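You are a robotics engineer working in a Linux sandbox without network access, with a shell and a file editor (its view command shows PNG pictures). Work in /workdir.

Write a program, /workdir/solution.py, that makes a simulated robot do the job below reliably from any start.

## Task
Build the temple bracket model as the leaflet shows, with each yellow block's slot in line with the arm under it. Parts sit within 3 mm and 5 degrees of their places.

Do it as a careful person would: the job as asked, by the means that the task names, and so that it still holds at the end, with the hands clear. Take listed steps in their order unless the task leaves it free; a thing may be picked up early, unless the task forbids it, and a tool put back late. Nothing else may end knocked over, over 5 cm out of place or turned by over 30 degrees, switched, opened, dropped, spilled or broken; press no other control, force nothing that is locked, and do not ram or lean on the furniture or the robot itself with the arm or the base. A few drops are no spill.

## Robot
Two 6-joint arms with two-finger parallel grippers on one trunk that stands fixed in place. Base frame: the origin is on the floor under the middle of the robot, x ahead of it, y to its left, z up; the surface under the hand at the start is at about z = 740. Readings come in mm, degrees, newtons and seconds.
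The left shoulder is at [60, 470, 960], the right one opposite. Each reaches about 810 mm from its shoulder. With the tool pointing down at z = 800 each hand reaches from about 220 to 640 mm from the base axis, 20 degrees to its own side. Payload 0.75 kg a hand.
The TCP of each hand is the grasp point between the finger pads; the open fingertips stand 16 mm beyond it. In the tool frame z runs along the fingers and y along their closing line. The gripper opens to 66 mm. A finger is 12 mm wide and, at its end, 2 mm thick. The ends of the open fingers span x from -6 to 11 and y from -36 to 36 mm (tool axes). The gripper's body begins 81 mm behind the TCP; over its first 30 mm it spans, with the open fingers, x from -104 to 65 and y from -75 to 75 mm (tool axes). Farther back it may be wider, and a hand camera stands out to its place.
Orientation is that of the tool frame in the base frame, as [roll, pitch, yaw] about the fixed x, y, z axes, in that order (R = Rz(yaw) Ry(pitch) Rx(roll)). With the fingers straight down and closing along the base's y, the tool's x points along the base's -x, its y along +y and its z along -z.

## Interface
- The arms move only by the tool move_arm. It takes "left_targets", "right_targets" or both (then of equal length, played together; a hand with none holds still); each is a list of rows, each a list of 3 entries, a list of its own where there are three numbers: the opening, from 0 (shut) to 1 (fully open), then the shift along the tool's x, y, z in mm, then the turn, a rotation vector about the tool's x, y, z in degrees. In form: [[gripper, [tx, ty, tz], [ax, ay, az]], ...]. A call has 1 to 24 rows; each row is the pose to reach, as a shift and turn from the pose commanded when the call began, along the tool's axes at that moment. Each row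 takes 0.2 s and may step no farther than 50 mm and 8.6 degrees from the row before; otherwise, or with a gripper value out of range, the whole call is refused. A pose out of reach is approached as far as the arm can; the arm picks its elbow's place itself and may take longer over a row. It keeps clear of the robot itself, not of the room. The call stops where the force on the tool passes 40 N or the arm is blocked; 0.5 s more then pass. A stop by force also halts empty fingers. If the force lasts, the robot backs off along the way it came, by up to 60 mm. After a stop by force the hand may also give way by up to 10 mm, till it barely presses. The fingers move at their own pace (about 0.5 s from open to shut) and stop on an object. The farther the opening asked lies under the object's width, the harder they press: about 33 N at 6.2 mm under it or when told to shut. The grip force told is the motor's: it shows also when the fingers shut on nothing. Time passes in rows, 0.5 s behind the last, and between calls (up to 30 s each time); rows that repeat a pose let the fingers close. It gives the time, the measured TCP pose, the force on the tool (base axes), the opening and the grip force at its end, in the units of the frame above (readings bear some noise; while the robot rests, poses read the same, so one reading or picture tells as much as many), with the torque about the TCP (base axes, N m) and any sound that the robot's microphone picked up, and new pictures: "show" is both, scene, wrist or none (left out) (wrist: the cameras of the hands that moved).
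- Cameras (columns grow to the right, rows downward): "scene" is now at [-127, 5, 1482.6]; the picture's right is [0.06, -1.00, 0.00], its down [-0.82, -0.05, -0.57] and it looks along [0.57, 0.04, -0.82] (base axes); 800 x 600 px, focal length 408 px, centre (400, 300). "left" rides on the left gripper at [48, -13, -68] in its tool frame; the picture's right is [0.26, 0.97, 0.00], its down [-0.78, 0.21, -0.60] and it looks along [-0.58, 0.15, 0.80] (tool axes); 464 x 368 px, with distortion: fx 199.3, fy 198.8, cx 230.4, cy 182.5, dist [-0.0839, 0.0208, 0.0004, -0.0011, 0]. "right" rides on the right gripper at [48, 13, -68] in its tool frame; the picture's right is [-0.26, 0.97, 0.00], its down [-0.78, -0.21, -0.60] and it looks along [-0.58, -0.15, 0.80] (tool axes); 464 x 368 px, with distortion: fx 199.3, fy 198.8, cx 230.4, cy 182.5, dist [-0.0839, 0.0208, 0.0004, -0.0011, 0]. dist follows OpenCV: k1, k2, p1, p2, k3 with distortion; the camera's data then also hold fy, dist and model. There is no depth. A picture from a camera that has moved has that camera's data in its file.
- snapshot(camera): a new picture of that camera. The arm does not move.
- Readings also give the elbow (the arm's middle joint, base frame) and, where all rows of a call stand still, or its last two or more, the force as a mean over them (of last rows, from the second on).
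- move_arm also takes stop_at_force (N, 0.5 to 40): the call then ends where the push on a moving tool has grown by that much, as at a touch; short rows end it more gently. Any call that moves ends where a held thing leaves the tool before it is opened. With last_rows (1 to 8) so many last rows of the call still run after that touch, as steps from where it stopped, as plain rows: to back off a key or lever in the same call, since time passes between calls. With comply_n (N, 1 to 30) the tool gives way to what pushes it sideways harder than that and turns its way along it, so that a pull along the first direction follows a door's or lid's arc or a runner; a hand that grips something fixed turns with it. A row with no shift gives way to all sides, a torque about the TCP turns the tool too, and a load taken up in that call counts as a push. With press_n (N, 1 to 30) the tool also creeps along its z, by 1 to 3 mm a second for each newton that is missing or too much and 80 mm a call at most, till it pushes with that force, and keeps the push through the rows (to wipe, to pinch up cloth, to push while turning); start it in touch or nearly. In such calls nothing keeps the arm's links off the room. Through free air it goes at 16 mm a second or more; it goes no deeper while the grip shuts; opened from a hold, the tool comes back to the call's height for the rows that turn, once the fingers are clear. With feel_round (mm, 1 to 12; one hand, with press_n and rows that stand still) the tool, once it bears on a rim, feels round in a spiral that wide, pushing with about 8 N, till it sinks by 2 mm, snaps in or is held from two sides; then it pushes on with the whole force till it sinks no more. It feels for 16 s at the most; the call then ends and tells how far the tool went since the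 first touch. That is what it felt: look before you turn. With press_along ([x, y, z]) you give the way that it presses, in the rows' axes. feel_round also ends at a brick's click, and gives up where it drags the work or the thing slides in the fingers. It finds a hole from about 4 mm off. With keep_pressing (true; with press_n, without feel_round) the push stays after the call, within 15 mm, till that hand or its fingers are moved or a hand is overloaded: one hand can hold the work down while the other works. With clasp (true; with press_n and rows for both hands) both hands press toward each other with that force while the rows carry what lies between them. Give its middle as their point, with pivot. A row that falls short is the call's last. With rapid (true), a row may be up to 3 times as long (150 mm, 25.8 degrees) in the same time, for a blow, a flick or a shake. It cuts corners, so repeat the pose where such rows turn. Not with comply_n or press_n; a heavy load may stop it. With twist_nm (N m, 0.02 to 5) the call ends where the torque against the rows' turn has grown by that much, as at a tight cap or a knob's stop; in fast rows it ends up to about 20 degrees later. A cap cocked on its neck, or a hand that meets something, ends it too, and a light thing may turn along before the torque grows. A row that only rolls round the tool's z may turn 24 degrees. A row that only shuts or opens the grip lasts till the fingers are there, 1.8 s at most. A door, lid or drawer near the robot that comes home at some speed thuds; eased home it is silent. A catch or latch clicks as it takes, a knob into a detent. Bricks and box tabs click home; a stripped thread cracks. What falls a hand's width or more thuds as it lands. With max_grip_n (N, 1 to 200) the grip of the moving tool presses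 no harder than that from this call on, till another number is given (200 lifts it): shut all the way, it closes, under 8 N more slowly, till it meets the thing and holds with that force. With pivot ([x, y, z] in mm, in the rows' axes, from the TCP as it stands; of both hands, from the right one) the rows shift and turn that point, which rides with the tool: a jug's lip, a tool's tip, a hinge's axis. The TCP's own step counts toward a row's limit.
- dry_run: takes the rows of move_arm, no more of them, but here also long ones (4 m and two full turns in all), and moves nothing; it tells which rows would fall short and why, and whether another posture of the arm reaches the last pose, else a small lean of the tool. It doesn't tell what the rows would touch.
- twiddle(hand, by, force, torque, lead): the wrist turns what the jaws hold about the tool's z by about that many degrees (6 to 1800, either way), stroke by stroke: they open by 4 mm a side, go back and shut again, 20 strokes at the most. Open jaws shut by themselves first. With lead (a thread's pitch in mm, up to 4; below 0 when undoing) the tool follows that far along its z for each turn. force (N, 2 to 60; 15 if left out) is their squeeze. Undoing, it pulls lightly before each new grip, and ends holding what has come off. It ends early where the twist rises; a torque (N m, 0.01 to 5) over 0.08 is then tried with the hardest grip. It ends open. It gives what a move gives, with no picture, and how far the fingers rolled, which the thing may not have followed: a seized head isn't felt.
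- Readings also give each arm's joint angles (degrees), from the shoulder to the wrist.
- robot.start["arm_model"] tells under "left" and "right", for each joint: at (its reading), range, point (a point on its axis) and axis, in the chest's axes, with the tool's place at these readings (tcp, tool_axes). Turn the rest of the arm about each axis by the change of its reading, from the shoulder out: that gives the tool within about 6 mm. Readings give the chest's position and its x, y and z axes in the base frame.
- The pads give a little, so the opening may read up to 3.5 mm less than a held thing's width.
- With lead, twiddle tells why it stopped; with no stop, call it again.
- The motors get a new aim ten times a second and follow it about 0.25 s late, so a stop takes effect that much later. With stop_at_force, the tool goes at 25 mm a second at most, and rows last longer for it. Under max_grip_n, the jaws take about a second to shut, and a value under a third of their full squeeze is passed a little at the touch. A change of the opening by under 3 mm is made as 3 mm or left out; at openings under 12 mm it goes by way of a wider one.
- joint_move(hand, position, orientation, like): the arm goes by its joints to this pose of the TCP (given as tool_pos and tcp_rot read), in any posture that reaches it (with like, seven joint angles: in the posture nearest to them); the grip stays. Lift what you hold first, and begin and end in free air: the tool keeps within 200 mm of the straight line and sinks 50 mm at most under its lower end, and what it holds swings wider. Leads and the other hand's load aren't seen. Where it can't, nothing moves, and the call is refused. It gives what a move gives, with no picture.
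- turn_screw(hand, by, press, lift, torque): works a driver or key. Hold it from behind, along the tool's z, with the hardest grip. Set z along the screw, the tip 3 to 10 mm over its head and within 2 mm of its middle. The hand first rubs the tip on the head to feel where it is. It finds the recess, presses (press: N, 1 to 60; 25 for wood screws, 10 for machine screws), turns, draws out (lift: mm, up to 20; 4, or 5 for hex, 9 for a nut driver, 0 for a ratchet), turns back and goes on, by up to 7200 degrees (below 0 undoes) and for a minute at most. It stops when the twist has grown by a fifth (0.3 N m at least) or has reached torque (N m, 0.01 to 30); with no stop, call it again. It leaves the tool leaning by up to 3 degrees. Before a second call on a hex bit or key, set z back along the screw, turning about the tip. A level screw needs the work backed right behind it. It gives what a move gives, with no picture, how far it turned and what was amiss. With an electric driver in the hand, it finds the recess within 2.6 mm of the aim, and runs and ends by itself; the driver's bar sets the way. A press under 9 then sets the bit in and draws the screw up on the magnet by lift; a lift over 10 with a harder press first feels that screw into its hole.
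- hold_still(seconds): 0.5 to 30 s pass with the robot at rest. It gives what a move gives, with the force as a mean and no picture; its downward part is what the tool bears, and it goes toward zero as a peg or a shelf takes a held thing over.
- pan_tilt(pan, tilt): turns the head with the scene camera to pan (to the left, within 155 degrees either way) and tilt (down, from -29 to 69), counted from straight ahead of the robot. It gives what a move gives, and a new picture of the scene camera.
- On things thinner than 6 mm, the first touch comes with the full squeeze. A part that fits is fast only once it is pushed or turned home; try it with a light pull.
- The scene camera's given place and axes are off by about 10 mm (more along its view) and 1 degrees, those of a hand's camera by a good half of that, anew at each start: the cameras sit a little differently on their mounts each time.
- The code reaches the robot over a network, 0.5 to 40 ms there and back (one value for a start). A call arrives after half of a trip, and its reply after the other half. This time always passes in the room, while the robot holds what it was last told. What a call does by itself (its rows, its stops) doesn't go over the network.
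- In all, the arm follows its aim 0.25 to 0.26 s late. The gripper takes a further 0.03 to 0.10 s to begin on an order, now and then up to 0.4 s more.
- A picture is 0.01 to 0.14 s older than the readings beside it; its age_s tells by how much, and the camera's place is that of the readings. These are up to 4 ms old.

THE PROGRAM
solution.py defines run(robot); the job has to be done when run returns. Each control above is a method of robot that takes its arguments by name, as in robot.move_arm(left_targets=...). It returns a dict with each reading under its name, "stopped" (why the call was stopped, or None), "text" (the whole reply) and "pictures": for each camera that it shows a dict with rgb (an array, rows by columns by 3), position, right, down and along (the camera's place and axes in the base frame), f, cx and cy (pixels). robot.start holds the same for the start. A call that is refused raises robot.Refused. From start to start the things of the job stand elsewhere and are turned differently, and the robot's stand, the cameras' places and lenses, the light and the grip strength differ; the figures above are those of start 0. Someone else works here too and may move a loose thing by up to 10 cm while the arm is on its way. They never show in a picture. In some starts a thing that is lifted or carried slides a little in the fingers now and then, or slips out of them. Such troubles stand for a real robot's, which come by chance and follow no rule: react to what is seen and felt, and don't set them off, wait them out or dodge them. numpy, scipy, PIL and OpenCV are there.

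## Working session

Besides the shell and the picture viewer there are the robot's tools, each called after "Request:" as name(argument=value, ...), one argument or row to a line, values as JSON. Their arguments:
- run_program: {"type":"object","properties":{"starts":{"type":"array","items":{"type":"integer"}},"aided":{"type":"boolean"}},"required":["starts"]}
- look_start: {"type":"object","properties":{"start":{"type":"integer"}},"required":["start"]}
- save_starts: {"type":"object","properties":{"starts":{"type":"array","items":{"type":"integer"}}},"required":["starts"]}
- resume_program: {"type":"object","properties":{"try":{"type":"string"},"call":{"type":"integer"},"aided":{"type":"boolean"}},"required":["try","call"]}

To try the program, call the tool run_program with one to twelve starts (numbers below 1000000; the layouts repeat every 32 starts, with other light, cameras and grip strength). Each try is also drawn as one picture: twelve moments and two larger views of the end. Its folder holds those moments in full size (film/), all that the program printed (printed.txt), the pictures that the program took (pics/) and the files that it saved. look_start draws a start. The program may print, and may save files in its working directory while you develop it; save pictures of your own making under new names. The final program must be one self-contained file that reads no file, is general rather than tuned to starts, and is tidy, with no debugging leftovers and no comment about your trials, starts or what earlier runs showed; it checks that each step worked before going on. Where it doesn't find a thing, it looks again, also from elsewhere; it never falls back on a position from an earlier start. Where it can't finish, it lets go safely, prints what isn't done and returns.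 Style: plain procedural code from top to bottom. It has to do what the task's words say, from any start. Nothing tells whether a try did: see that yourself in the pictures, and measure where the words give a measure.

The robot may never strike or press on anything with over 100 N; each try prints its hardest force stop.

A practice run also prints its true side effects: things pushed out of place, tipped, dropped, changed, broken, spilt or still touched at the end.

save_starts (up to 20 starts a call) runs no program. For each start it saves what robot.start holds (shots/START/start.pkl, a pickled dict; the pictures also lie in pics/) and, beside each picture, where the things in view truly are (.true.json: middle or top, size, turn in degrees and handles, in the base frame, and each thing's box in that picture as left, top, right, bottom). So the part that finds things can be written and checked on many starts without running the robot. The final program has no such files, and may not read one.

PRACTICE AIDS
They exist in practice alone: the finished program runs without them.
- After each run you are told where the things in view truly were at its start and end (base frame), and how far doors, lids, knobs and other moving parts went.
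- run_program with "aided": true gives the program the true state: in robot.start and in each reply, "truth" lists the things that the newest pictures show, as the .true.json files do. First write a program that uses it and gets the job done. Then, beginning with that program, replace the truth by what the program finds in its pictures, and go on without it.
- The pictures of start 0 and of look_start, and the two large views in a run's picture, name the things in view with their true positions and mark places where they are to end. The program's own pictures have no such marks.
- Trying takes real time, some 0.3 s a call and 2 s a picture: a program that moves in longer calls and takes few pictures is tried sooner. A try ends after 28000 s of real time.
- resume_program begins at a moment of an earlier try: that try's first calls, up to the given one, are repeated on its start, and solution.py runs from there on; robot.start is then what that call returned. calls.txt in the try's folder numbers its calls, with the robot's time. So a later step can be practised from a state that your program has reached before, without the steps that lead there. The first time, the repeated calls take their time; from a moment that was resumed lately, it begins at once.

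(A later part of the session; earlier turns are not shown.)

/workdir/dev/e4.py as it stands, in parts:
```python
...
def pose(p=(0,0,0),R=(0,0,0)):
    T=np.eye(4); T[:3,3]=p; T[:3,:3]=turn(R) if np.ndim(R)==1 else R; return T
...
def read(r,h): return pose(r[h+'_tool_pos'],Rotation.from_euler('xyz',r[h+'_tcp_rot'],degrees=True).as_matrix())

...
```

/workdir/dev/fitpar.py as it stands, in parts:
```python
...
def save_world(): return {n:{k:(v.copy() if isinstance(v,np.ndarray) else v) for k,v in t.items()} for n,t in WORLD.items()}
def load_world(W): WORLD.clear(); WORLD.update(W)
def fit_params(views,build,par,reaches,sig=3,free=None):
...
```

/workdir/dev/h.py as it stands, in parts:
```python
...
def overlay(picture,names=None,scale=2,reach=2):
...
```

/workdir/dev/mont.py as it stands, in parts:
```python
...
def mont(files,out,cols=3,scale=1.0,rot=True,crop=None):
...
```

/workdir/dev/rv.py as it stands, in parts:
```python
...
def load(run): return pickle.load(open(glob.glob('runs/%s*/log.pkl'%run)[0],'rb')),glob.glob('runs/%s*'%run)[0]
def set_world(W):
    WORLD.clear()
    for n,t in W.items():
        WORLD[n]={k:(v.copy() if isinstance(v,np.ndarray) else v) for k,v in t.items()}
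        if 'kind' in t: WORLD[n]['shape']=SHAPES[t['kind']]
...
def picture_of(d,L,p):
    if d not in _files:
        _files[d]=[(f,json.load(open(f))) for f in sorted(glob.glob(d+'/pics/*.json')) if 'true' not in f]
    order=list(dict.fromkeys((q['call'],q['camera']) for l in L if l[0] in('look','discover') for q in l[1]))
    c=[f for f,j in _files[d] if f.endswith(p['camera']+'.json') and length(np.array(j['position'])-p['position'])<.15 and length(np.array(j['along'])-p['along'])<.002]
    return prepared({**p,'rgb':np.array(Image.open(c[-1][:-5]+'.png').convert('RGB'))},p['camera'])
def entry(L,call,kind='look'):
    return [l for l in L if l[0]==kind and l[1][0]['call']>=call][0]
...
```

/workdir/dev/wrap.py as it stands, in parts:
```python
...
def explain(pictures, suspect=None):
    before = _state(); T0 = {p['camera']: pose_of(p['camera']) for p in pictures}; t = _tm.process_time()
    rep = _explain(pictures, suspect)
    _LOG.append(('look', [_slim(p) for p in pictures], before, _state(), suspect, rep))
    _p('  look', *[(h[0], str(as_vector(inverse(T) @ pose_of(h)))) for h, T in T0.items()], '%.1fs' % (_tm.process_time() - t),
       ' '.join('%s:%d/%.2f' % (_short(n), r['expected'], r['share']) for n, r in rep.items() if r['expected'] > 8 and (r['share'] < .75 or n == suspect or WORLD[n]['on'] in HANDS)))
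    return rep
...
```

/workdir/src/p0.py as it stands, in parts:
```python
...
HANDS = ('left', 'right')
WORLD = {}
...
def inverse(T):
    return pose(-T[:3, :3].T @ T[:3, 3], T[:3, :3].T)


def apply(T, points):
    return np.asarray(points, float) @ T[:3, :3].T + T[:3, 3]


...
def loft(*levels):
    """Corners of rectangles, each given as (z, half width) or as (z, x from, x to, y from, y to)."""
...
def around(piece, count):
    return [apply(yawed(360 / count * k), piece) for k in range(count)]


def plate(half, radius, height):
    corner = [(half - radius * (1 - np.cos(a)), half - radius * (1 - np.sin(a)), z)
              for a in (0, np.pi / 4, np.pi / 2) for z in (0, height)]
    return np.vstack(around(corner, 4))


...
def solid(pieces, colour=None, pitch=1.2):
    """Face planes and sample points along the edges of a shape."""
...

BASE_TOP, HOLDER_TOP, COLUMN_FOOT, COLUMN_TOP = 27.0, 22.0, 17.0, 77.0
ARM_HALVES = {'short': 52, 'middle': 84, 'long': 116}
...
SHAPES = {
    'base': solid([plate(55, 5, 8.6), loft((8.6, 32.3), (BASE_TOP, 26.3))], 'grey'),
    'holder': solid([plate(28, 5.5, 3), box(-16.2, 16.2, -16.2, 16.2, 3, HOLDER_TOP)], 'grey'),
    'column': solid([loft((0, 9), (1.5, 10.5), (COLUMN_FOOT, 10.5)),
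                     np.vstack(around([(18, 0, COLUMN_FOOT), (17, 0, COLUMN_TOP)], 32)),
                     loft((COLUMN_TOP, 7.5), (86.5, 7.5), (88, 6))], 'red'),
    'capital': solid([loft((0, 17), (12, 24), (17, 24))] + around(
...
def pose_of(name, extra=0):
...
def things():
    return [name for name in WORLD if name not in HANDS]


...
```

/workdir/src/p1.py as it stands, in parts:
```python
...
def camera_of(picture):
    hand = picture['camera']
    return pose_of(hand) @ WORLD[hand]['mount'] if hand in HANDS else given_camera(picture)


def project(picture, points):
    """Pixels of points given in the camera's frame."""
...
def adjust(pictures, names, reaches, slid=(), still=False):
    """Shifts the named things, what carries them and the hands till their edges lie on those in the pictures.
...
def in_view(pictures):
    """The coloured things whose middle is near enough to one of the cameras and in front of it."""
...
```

```bash
cd /workdir && cat > dev/w2.py <<'E'
from rv import *
from fitpar import *
def build(P):
    return {'column': solid([loft((0, 9), (1.5, 10.5), (P['f'], 10.5)),
                     np.vstack(around([(P['r0'], 0, P['f']), (P['r1'], 0, P['t'])], 32)),
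                     loft((P['t'], P['w']), (P['c'], P['w']), (P['h'], P['w2']))], 'red'),
            'base':solid([plate(55,5,P['bh']),loft((P['bh'],P['a']),(P['top'],P['b']))],'grey'),
            'holder':solid([plate(28,5.5,3),loft((3,16.2),(P['htop'],16.2))],'grey')}
par=dict(f=17,r0=18,r1=17,t=77,w=7.5,c=86.5,h=88,w2=6,bh=8.6,a=32.3,top=27,b=26.3,htop=22)
views=[]
for run in ('015','011','012','013','014'):
    L,d=load(run)
    for l in L:
        if l[0]!='look': continue
        W=l[3]; c=[n for n in W if W[n].get('kind')=='column']
        if not c or c[0] not in l[5] or l[5][c[0]]['expected']<25: continue
        c=c[0]; on=W[c]['on']
        if on in HANDS and (run!='015' or l[1][0]['call']<150 or len(views)%3): continue
        if on=='base' and run!='015': continue
        set_world(W)
        if on=='base':
            WORLD[c].update(home=pose((0,0,11),WORLD[c]['home'][:3,:3]),offset=np.zeros(6),doubt=np.diag([.2,.2,.1,.1,.1,1])**2)
        if on=='holder':
            WORLD[c].update(offset=WORLD[c]['offset']*[1,1,0,0,0,1],doubt=np.diag([.2,.2,.1,.1,.1,1])**2)
        P=[picture_of(d,L,p) for p in l[1]]
        views.append((P,save_world())); print(run,l[1][0]['call'],on,l[5][c]['share'].round(2),end='; ')
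print(len(views))
par=fit_params(views,build,par,(3,3,2,2,2,2,2,2))
ims=[]
for pictures,W in views:
    load_world(W)
    for n in things(): WORLD[n]['shape']=SHAPES[WORLD[n]['kind']]
    c=[n for n in W if W[n].get('kind')=='column'][0]
    m=project(pictures[0],apply(inverse(camera_of(pictures[0]))@pose_of(c),(0,0,44))).astype(int)
    im=np.pad(overlay(pictures[0],scale=3),((400,400),(400,400),(0,0)))
    ims.append(im[m[1]*3+400-280:m[1]*3+400+260,m[0]*3+400-180:m[0]*3+400+180].copy())
mont(ims[::max(1,len(ims)//8)][:8],'pics/a.png',4,1)
E
time python3 dev/w2.py
```

```text
015 10 holder 0.98; 015 27 holder 0.89; 015 40 holder 0.78; 015 42 holder 0.62; 015 44 holder 0.68; 015 112 base 0.99; 015 117 base 0.98; 015 120 base 0.99; 015 122 base 0.9; 015 141 base 1.0; 015 144 base 1.0; 015 146 base 1.0; 015 148 base 0.92; 015 176 base 1.0; 015 178 base 0.97; 015 180 base 0.97; 015 182 base 0.87; 015 206 base 0.99; 015 208 base 0.92; 015 210 base 0.99; 015 212 base 0.92; 015 216 left 0.43; 011 10 holder 0.98; 011 27 holder 1.0; 011 49 holder 0.75; 011 52 holder 0.69; 011 55 holder 0.72; 27
3 14100 0.38 {'f': 16.76, 'r0': 18.07, 'r1': 16.62, 't': 76.63, 'w': 7.06, 'c': 86.31, 'h': 88.02, 'w2': 5.8, 'bh': 8.55, 'a': 32.3, 'top': 27.16, 'b': 26.33, 'htop': 21.25}
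3 13867 0.29 {'f': 16.77, 'r0': 18.11, 'r1': 16.45, 't': 76.51, 'w': 6.98, 'c': 86.37, 'h': 87.97, 'w2': 5.59, 'bh': 8.5, 'a': 32.29, 'top': 27.2, 'b': 26.33, 'htop': 21.03}
2 13870 0.24 {'f': 16.76, 'r0': 18.12, 'r1': 16.41, 't': 76.4, 'w': 6.98, 'c': 86.38, 'h': 87.95, 'w2': 5.55, 'bh': 8.44, 'a': 32.3, 'top': 27.18, 'b': 26.35, 'htop': 20.96}
2 13882 0.24 {'f': 16.75, 'r0': 18.12, 'r1': 16.42, 't': 76.33, 'w': 7.0, 'c': 86.39, 'h': 87.95, 'w2': 5.54, 'bh': 8.42, 'a': 32.31, 'top': 27.17, 'b': 26.35, 'htop': 20.92}
2 13904 0.23 {'f': 16.73, 'r0': 18.12, 'r1': 16.44, 't': 76.27, 'w': 7.01, 'c': 86.41, 'h': 87.95, 'w2': 5.53, 'bh': 8.41, 'a': 32.31, 'top': 27.17, 'b': 26.36, 'htop': 20.9}
2 13919 0.23 {'f': 16.7, 'r0': 18.11, 'r1': 16.46, 't': 76.22, 'w': 7.02, 'c': 86.42, 'h': 87.95, 'w2': 5.53, 'bh': 8.41, 'a': 32.31, 'top': 27.17, 'b': 26.36, 'htop': 20.89}
2 14033 0.22 {'f': 16.66, 'r0': 18.09, 'r1': 16.49, 't': 76.18, 'w': 7.03, 'c': 86.43, 'h': 87.95, 'w2': 5.53, 'bh': 8.41, 'a': 32.31, 'top': 27.18, 'b': 26.36, 'htop': 20.89}
2 14032 0.22 {'f': 16.62, 'r0': 18.08, 'r1': 16.51, 't': 76.15, 'w': 7.03, 'c': 86.44, 'h': 87.96, 'w2': 5.53, 'bh': 8.41, 'a': 32.31, 'top': 27.18, 'b': 26.36, 'htop': 20.89}
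sd {'f': 0.2, 'r0': 0.05, 'r1': 0.03, 't': 0.11, 'w': 0.03, 'c': 0.12, 'h': 0.1, 'w2': 0.03, 'bh': 0.09, 'a': 0.05, 'top': 0.14, 'b': 0.04, 'htop': 0.27}
real	0m16.596s
user	0m26.649s
sys	0m0.339s
```

View /workdir/pics/a.png

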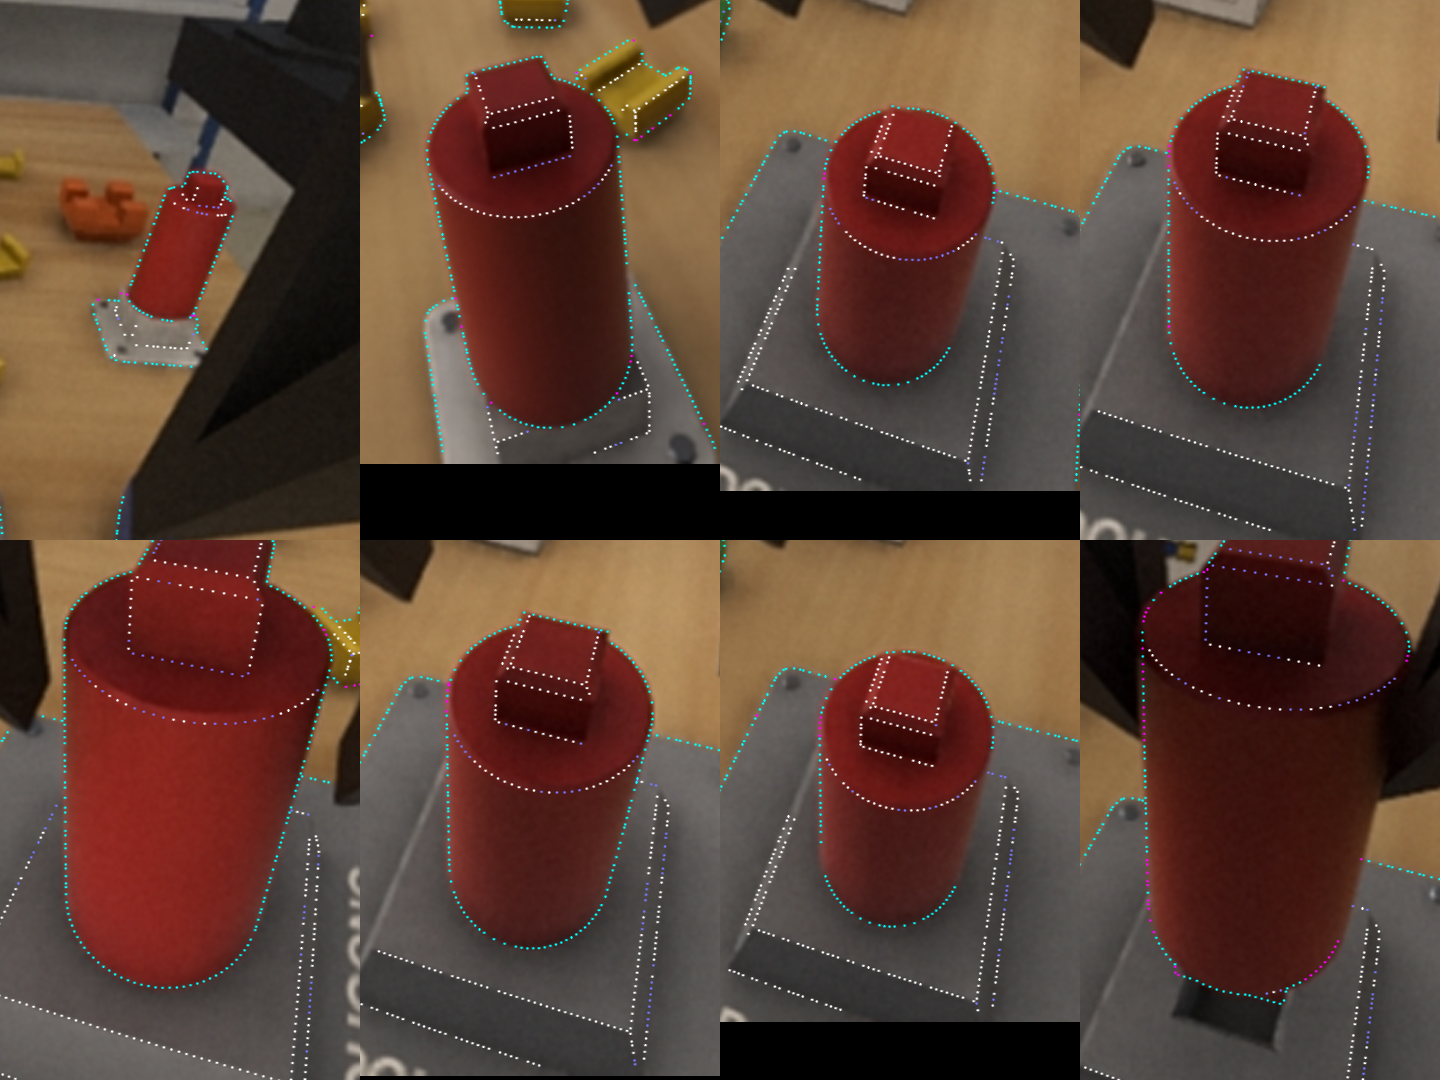

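```bash
cd /workdir && cat > dev/w3.py <<'E'
from rv import *
L,d=load('015')
ims=[]
for call in (122,148,182,48,158,117):
    l=entry(L,call); set_world(l[3]); p=picture_of(d,L,l[1][0])
    c=[n for n in WORLD if WORLD[n].get('kind')=='column'][0]
    m=project(p,apply(inverse(camera_of(p))@pose_of(c),(0,0,50))).astype(int)
    g=(255*(p['rgb']/255.)**.6).astype('u1')
    im=np.pad(cv2.resize(g,None,fx=4,fy=4,interpolation=cv2.INTER_CUBIC),((600,600),(600,600),(0,0)))
    ims.append(im[m[1]*4+600-380:m[1]*4+600+400,m[0]*4+600-240:m[0]*4+600+240].copy())
mont(ims,'pics/a.png',3,.9)
E
python3 dev/w3.py
```

```text
(no output)
```

View /workdir/pics/a.png

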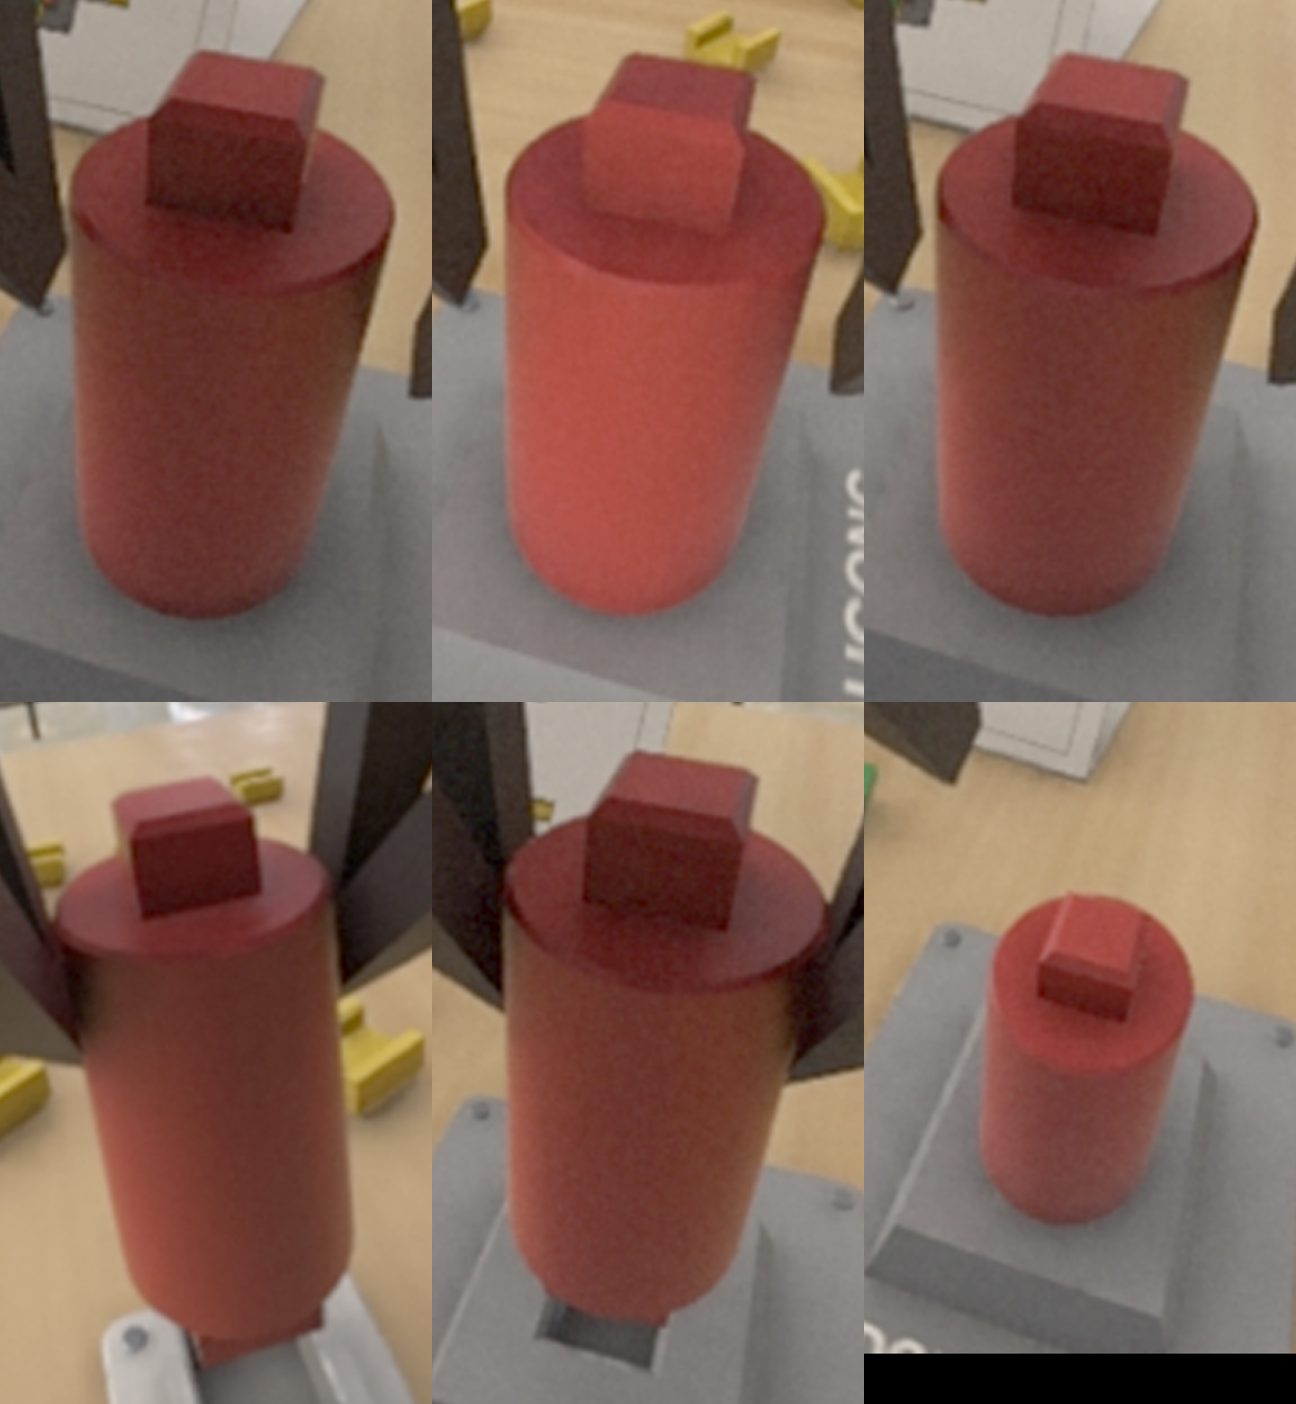

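```bash
cd /workdir && python3 - <<'E'
s=open('dev/w2.py').read()
s=s.replace("loft((0, 9), (1.5, 10.5), (P['f'], 10.5))","loft((0, P['fw']-1.5), (1.5, P['fw']), (P['f'], P['fw']))")
s=s.replace("(P['r1'], 0, P['t'])], 32)","(P['r1'], 0, P['t1']),(P['r2'], 0, P['t'])], 32)")
s=s.replace("par=dict(f=17,r0=18,r1=17,t=77,w=7.5,c=86.5,h=88,w2=6,bh=8.6,a=32.3,top=27,b=26.3,htop=22)","par=dict(f=16,fw=10,r0=18,r1=16.5,t1=float(sys.argv[1])-1,r2=15.5,t=float(sys.argv[1]),w=7,c=86.5,h=88,w2=5.5,bh=8.4,a=32.3,top=27,b=26.3,htop=21)")
s=s.replace("if on in HANDS and (run!='015' or l[1][0]['call']<150 or len(views)%3): continue","if on in HANDS and (run!='015' or l[1][0]['call'] not in (48,52,155,158,185,187,203,173)): continue")
s=s.replace("(3,3,2,2,2,2,2,2)","(4,4,3,3,2,2,2,2,2,2)")
open('dev/w2.py','w').write(s)
E
python3 dev/w2.py 76 | tail -3 & python3 dev/w2.py 78 | tail -3; wait
```

```text
2 18875 0.19 {'f': 16.6, 'fw': 10.37, 'r0': 18.03, 'r1': 16.56, 't1': 75.99, 'r2': 15.85, 't': 76.89, 'w': 7.06, 'c': 86.49, 'h': 88.02, 'w2': 5.54, 'bh': 8.47, 'a': 32.31, 'top': 27.27, 'b': 26.38, 'htop': 21.17}
2 18949 0.19 {'f': 16.59, 'fw': 10.38, 'r0': 18.03, 'r1': 16.56, 't1': 75.98, 'r2': 15.85, 't': 76.89, 'w': 7.06, 'c': 86.48, 'h': 88.02, 'w2': 5.54, 'bh': 8.47, 'a': 32.31, 'top': 27.27, 'b': 26.38, 'htop': 21.17}
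sd {'f': 0.17, 'fw': 0.16, 'r0': 0.04, 'r1': 0.04, 't1': 0.12, 'r2': 0.04, 't': 0.1, 'w': 0.03, 'c': 0.11, 'h': 0.1, 'w2': 0.03, 'bh': 0.08, 'a': 0.04, 'top': 0.12, 'b': 0.03, 'htop': 0.26}
2 17931 0.23 {'f': 17.21, 'fw': 10.47, 'r0': 18.25, 'r1': 16.0, 't1': 76.88, 'r2': 15.72, 't': 76.91, 'w': 7.07, 'c': 86.48, 'h': 88.02, 'w2': 5.55, 'bh': 8.46, 'a': 32.32, 'top': 27.24, 'b': 26.39, 'htop': 21.22}
2 17975 0.22 {'f': 17.2, 'fw': 10.51, 'r0': 18.25, 'r1': 15.99, 't1': 76.87, 'r2': 15.72, 't': 76.9, 'w': 7.07, 'c': 86.46, 'h': 88.0, 'w2': 5.55, 'bh': 8.45, 'a': 32.33, 'top': 27.23, 'b': 26.39, 'htop': 21.22}
sd {'f': 0.18, 'fw': 0.17, 'r0': 0.04, 'r1': 0.03, 't1': 0.1, 'r2': 3.0, 't': 0.12, 'w': 0.03, 'c': 0.11, 'h': 0.1, 'w2': 0.03, 'bh': 0.08, 'a': 0.04, 'top': 0.12, 'b': 0.03, 'htop': 0.26}
```

View /workdir/pics/a.png

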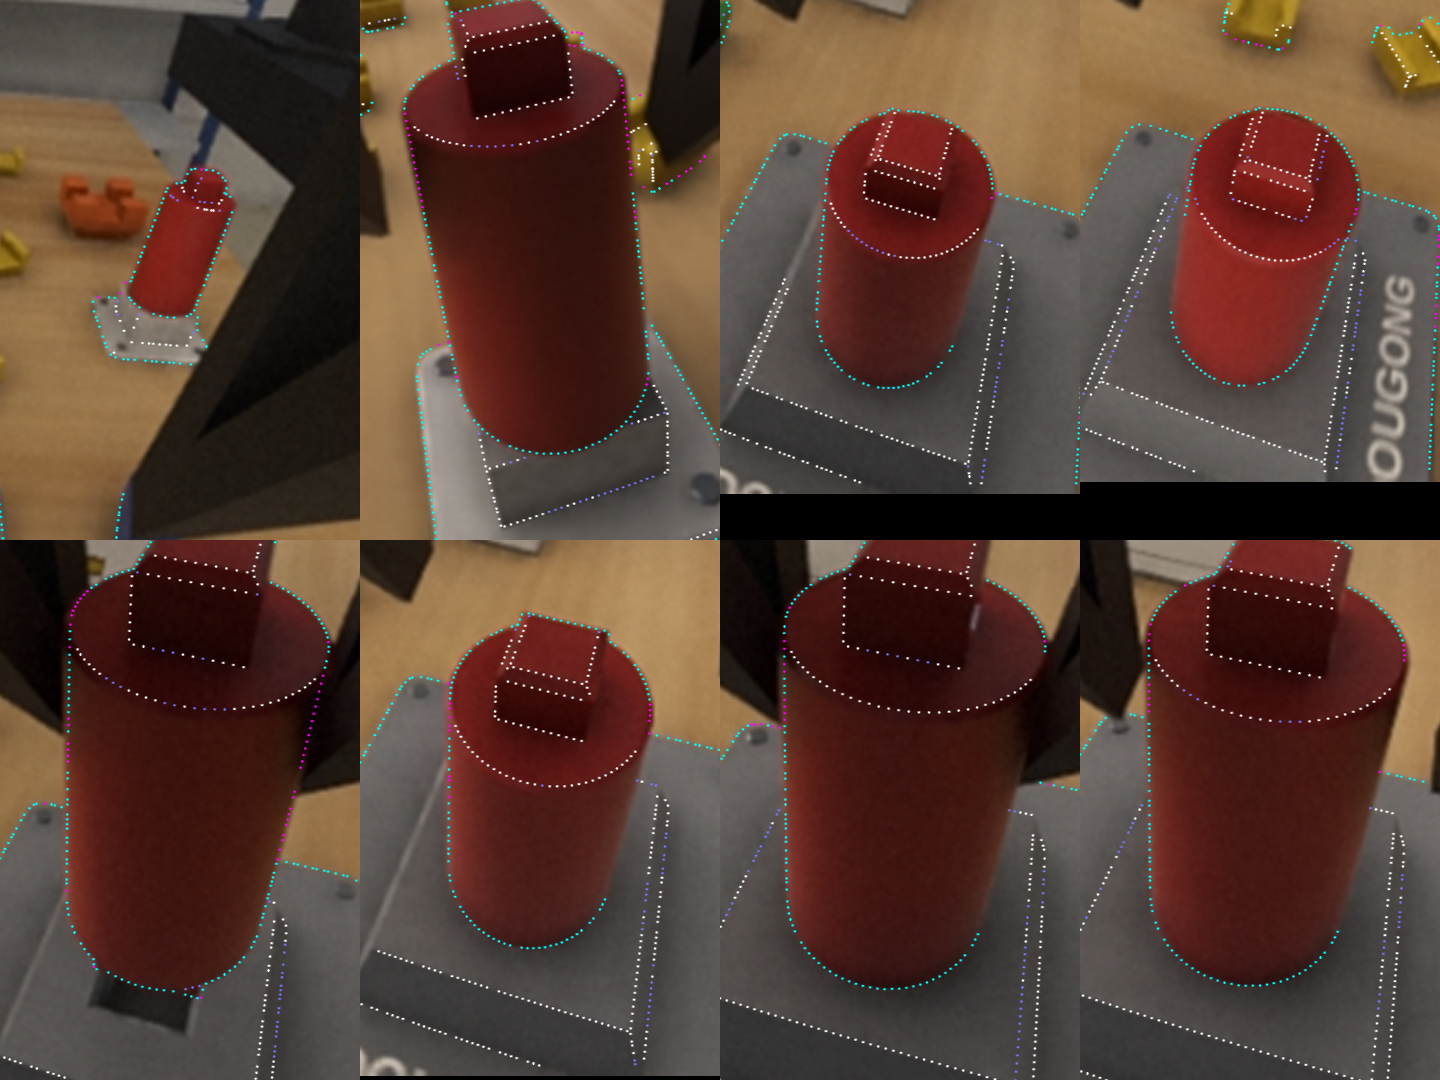

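```bash
cd /workdir && python3 - <<'E'
s=open('src/p0.py').read()
s=s.replace("BASE_TOP, HOLDER_TOP, COLUMN_FOOT, COLUMN_TOP = 27.0, 22.0, 17.0, 77.0","BASE_TOP, HOLDER_TOP, COLUMN_FOOT, COLUMN_TOP = 27.3, 21.3, 16.4, 77.0")
s=s.replace("plate(55, 5, 8.6), loft((8.6, 32.3), (BASE_TOP, 26.3))","plate(55, 5, 8.5), loft((8.5, 32.3), (BASE_TOP, 26.4))")
s=s.replace("""loft((0, 9), (1.5, 10.5), (COLUMN_FOOT, 10.5)),
                     np.vstack(around([(18, 0, COLUMN_FOOT), (17, 0, COLUMN_TOP)], 32)),
                     loft((COLUMN_TOP, 7.5), (86.5, 7.5), (88, 6))]""","""loft((0, 8.9), (1.5, 10.4), (COLUMN_FOOT, 10.4)),
                     np.vstack(around([(18, 0, COLUMN_FOOT), (16.55, 0, 76), (15.8, 0, COLUMN_TOP)], 32)),
                     loft((COLUMN_TOP, 7), (86.5, 7), (88, 5.5))]""")
open('src/p0.py','w').write(s)
E
cat > dev/w4.py <<'E'
from rv import *
L,d=load('015')
truth={}
for l in L:
    if l[0]=='truth':
        for t in l[2]:
            if 'column' in t['name']: truth[l[1]]=(t['centre'],t['tilt'])
home=None
for l in L:
    if l[0]!='look': continue
    W=l[2]; c=[n for n in W if W[n].get('kind')=='column']; call=l[1][0]['call']
    if not c or call<48 or c[0] not in l[5]: continue
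    c=c[0]; set_world(W); P=[picture_of(d,L,p) for p in l[1]]
    if WORLD[c]['on'] in HANDS:
        if home is not None: WORLD[c]['home']=home
    else: home=None
    rep=explain(P,l[4])
    if WORLD[c]['on'] in HANDS: home=WORLD[c]['home']
    T=inverse(pose_of('base'))@pose_of(c); t=truth.get(call,truth.get(call-1))
    print(call,WORLD[c]['on'],apply(T,(0,0,44))+(470,30,740),'tilt %.1f'%np.degrees(np.arccos(T[2,2])),t,'%.2f'%rep[c]['share'])
E
python3 dev/w4.py
```

```text
48 right [ 320.74 -146.65  822.95] tilt 0.5 ([320.0, -145.0, 823.0], 0) 0.82
52 right [470.74  26.08 827.95] tilt 1.8 ([471.0, 26.0, 828.0], 2) 0.84
62 right [468.53  29.67 816.05] tilt 1.4 ([468.0, 30.0, 816.0], 1) 0.82
66 right [470.64  29.75 816.1 ] tilt 1.4 ([471.0, 30.0, 816.0], 1) 0.80
68 right [471.93  30.48 812.3 ] tilt 1.7 ([472.0, 30.0, 812.0], 2) 0.84
77 right [469.8   28.51 817.71] tilt 1.1 ([470.0, 28.0, 818.0], 1) 0.82
83 right [470.    29.75 816.77] tilt 1.4 ([470.0, 30.0, 817.0], 1) 0.79
85 right [470.51  29.55 808.95] tilt 1.2 ([470.0, 30.0, 809.0], 1) 0.88
87 right [470.65  31.05 804.75] tilt 2.8 ([471.0, 31.0, 807.0], 2) 0.72
90 right [469.91  29.21 815.69] tilt 2.1 ([470.0, 30.0, 818.0], 2) 0.72
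92 right [470.29  28.97 809.31] tilt 1.8 ([470.0, 29.0, 812.0], 2) 0.79
94 right [470.16  30.89 800.32] tilt 1.9 ([470.0, 31.0, 803.0], 2) 0.67
96 right [470.2   31.15 797.11] tilt 1.8 ([470.0, 31.0, 799.0], 2) 0.77
102 right [469.37  28.76 813.93] tilt 1.0 ([469.0, 29.0, 816.0], 2) 0.73
104 right [469.65  29.68 807.2 ] tilt 1.1 ([470.0, 30.0, 810.0], 2) 0.67
106 right [469.95  31.16 797.01] tilt 0.5 ([470.0, 31.0, 798.0], 2) 0.76
112 base [470.36  30.46 794.63] tilt 0.7 ([470.0, 30.0, 795.0], 0) 1.00
117 base [470.08  30.04 795.4 ] tilt 0.1 ([470.0, 30.0, 795.0], 0) 0.99
120 base [470.06  29.99 795.31] tilt 0.2 ([470.0, 30.0, 795.0], 0) 0.99
122 base [470.07  30.01 795.26] tilt 0.2 ([470.0, 30.0, 795.0], 0) 0.92
125 left [469.97  30.31 827.77] tilt 0.4 ([470.0, 30.0, 828.0], 0) 0.80
127 left [470.14  31.67 832.19] tilt 2.3 ([470.0, 32.0, 832.0], 2) 0.79
130 left [468.72  29.82 814.63] tilt 2.3 ([469.0, 30.0, 814.0], 2) 0.79
132 left [469.15  30.35 809.77] tilt 2.3 ([469.0, 30.0, 810.0], 2) 0.77
134 left [468.37  29.5  808.54] tilt 2.4 ([469.0, 30.0, 809.0], 2) 0.82
136 left [468.45  29.71 800.48] tilt 2.0 ([469.0, 30.0, 800.0], 2) 0.89
138 left [468.47  29.5  798.2 ] tilt 2.0 ([469.0, 30.0, 798.0], 2) 0.89
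141 base [469.62  29.85 795.24] tilt 0.3 ([470.0, 30.0, 795.0], 0) 0.99
144 base [469.76  30.32 795.03] tilt 0.2 ([470.0, 30.0, 795.0], 0) 1.00
146 base [469.85  30.33 794.81] tilt 0.0 ([470.0, 30.0, 795.0], 0) 1.00
148 base [469.93  30.3  795.04] tilt 0.2 ([470.0, 30.0, 795.0], 0) 0.99
155 left [469.82  30.6  828.22] tilt 1.1 ([470.0, 30.0, 828.0], 1) 0.91
158 left [465.11  28.33 833.33] tilt 2.0 ([465.0, 29.0, 833.0], 2) 0.81
163 left [467.98  29.85 816.49] tilt 2.4 ([468.0, 30.0, 816.0], 2) 0.84
165 left [467.97  29.74 810.28] tilt 2.2 ([468.0, 30.0, 810.0], 2) 0.79
167 left [468.33  29.55 801.83] tilt 2.2 ([469.0, 30.0, 801.0], 2) 0.88
169 left [468.23  29.5  798.84] tilt 2.3 ([469.0, 30.0, 799.0], 2) 0.88
171 left [468.23  29.48 798.86] tilt 2.3 ([469.0, 30.0, 798.0], 2) 0.87
173 left [468.28  29.36 797.22] tilt 2.3 ([469.0, 29.0, 797.0], 2) 0.89
176 base [469.56  29.95 795.13] tilt 0.3 ([470.0, 30.0, 795.0], 0) 0.99
178 base [469.61  30.16 795.4 ] tilt 0.2 ([470.0, 30.0, 795.0], 0) 0.97
180 base [469.61  30.07 795.24] tilt 0.2 ([470.0, 30.0, 795.0], 0) 0.98
182 base [469.61  30.11 795.17] tilt 0.2 ([470.0, 30.0, 795.0], 0) 0.92
185 left [468.9   31.21 829.43] tilt 0.6 ([469.0, 31.0, 829.0], 1) 0.80
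187 left [467.58  28.97 832.9 ] tilt 2.2 ([467.0, 29.0, 833.0], 2) 0.79
197 left [468.85  30.3  817.09] tilt 2.4 ([469.0, 30.0, 817.0], 2) 0.81
199 left [468.31  29.4  808.75] tilt 2.2 ([469.0, 30.0, 808.0], 2) 0.86
201 left [468.57  29.31 799.29] tilt 2.2 ([469.0, 29.0, 799.0], 2) 0.89
203 left [468.74  29.28 795.92] tilt 2.3 ([469.0, 29.0, 796.0], 2) 0.91
206 base [469.99  29.49 795.09] tilt 0.2 ([470.0, 30.0, 795.0], 0) 0.98
208 base [469.97  29.74 795.31] tilt 0.3 ([470.0, 30.0, 795.0], 0) 0.99
210 base [470.02  29.66 794.91] tilt 0.3 ([470.0, 30.0, 795.0], 0) 0.99
212 base [470.    29.77 795.27] tilt 0.2 ([470.0, 30.0, 795.0], 0) 0.92
216 left [469.59  30.77 829.93] tilt 0.9 ([470.0, 31.0, 830.0], 2) 0.68
```

```bash
cd /workdir && cat > dev/w5.py <<'E'
from rv import *
L,d=load('015')
l=entry(L,85); set_world(l[2]); P=[picture_of(d,L,p) for p in l[1]]; explain(P); explain(P); home=WORLD['column 1']['home']
ims=[]
def crop(p):
    m=project(p,apply(inverse(camera_of(p))@pose_of('column 1'),(0,0,50))).astype(int)
    im=np.pad(overlay(p,scale=4),((600,600),(600,600),(0,0)))
    ims.append(im[m[1]*4+600-380:m[1]*4+600+400,m[0]*4+600-240:m[0]*4+600+240].copy())
l=entry(L,87); set_world(l[2]); WORLD['column 1']['home']=home; P=[picture_of(d,L,p) for p in l[1]]
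crop(P[0])
names=in_view(P)
for r in (9,5,3,2):
    rep,_=adjust(P,names,(r,)); print(r,WORLD['column 1']['offset'],rep['column 1'])
crop(P[0])
WORLD['column 1']['offset']=np.array([0,0,2.3,0,0,0.])
rep,_=adjust(P,names,(5,3,2)); print(WORLD['column 1']['offset'],rep['column 1'])
crop(P[0])
mont(ims,'pics/a.png',3,1)
E
python3 dev/w5.py
```

```text
9 [-0.15 -1.05 -0.53  0.35 -0.14 -0.04] {'expected': np.float64(134.60000000000002), 'share': np.float64(0.6404160475482912), 'support': np.float64(67.10153198242188)}
5 [-0.23 -1.22 -1.07  0.18 -0.05 -0.05] {'expected': np.float64(134.2), 'share': np.float64(0.6676602086438153), 'support': np.float64(70.70220184326172)}
3 [-0.24 -1.25 -1.22  0.1  -0.05 -0.07] {'expected': np.float64(135.6), 'share': np.float64(0.6651917404129793), 'support': np.float64(71.85822626794689)}
2 [-0.25 -1.27 -1.15  0.15 -0.07 -0.08] {'expected': np.float64(136.6), 'share': np.float64(0.6661786237188873), 'support': np.float64(71.86040142637212)}
[-0.38 -1.84 -0.64 -0.89  0.18 -0.17] {'expected': np.float64(136.8), 'share': np.float64(0.7061403508771928), 'support': np.float64(81.7839556442108)}
```

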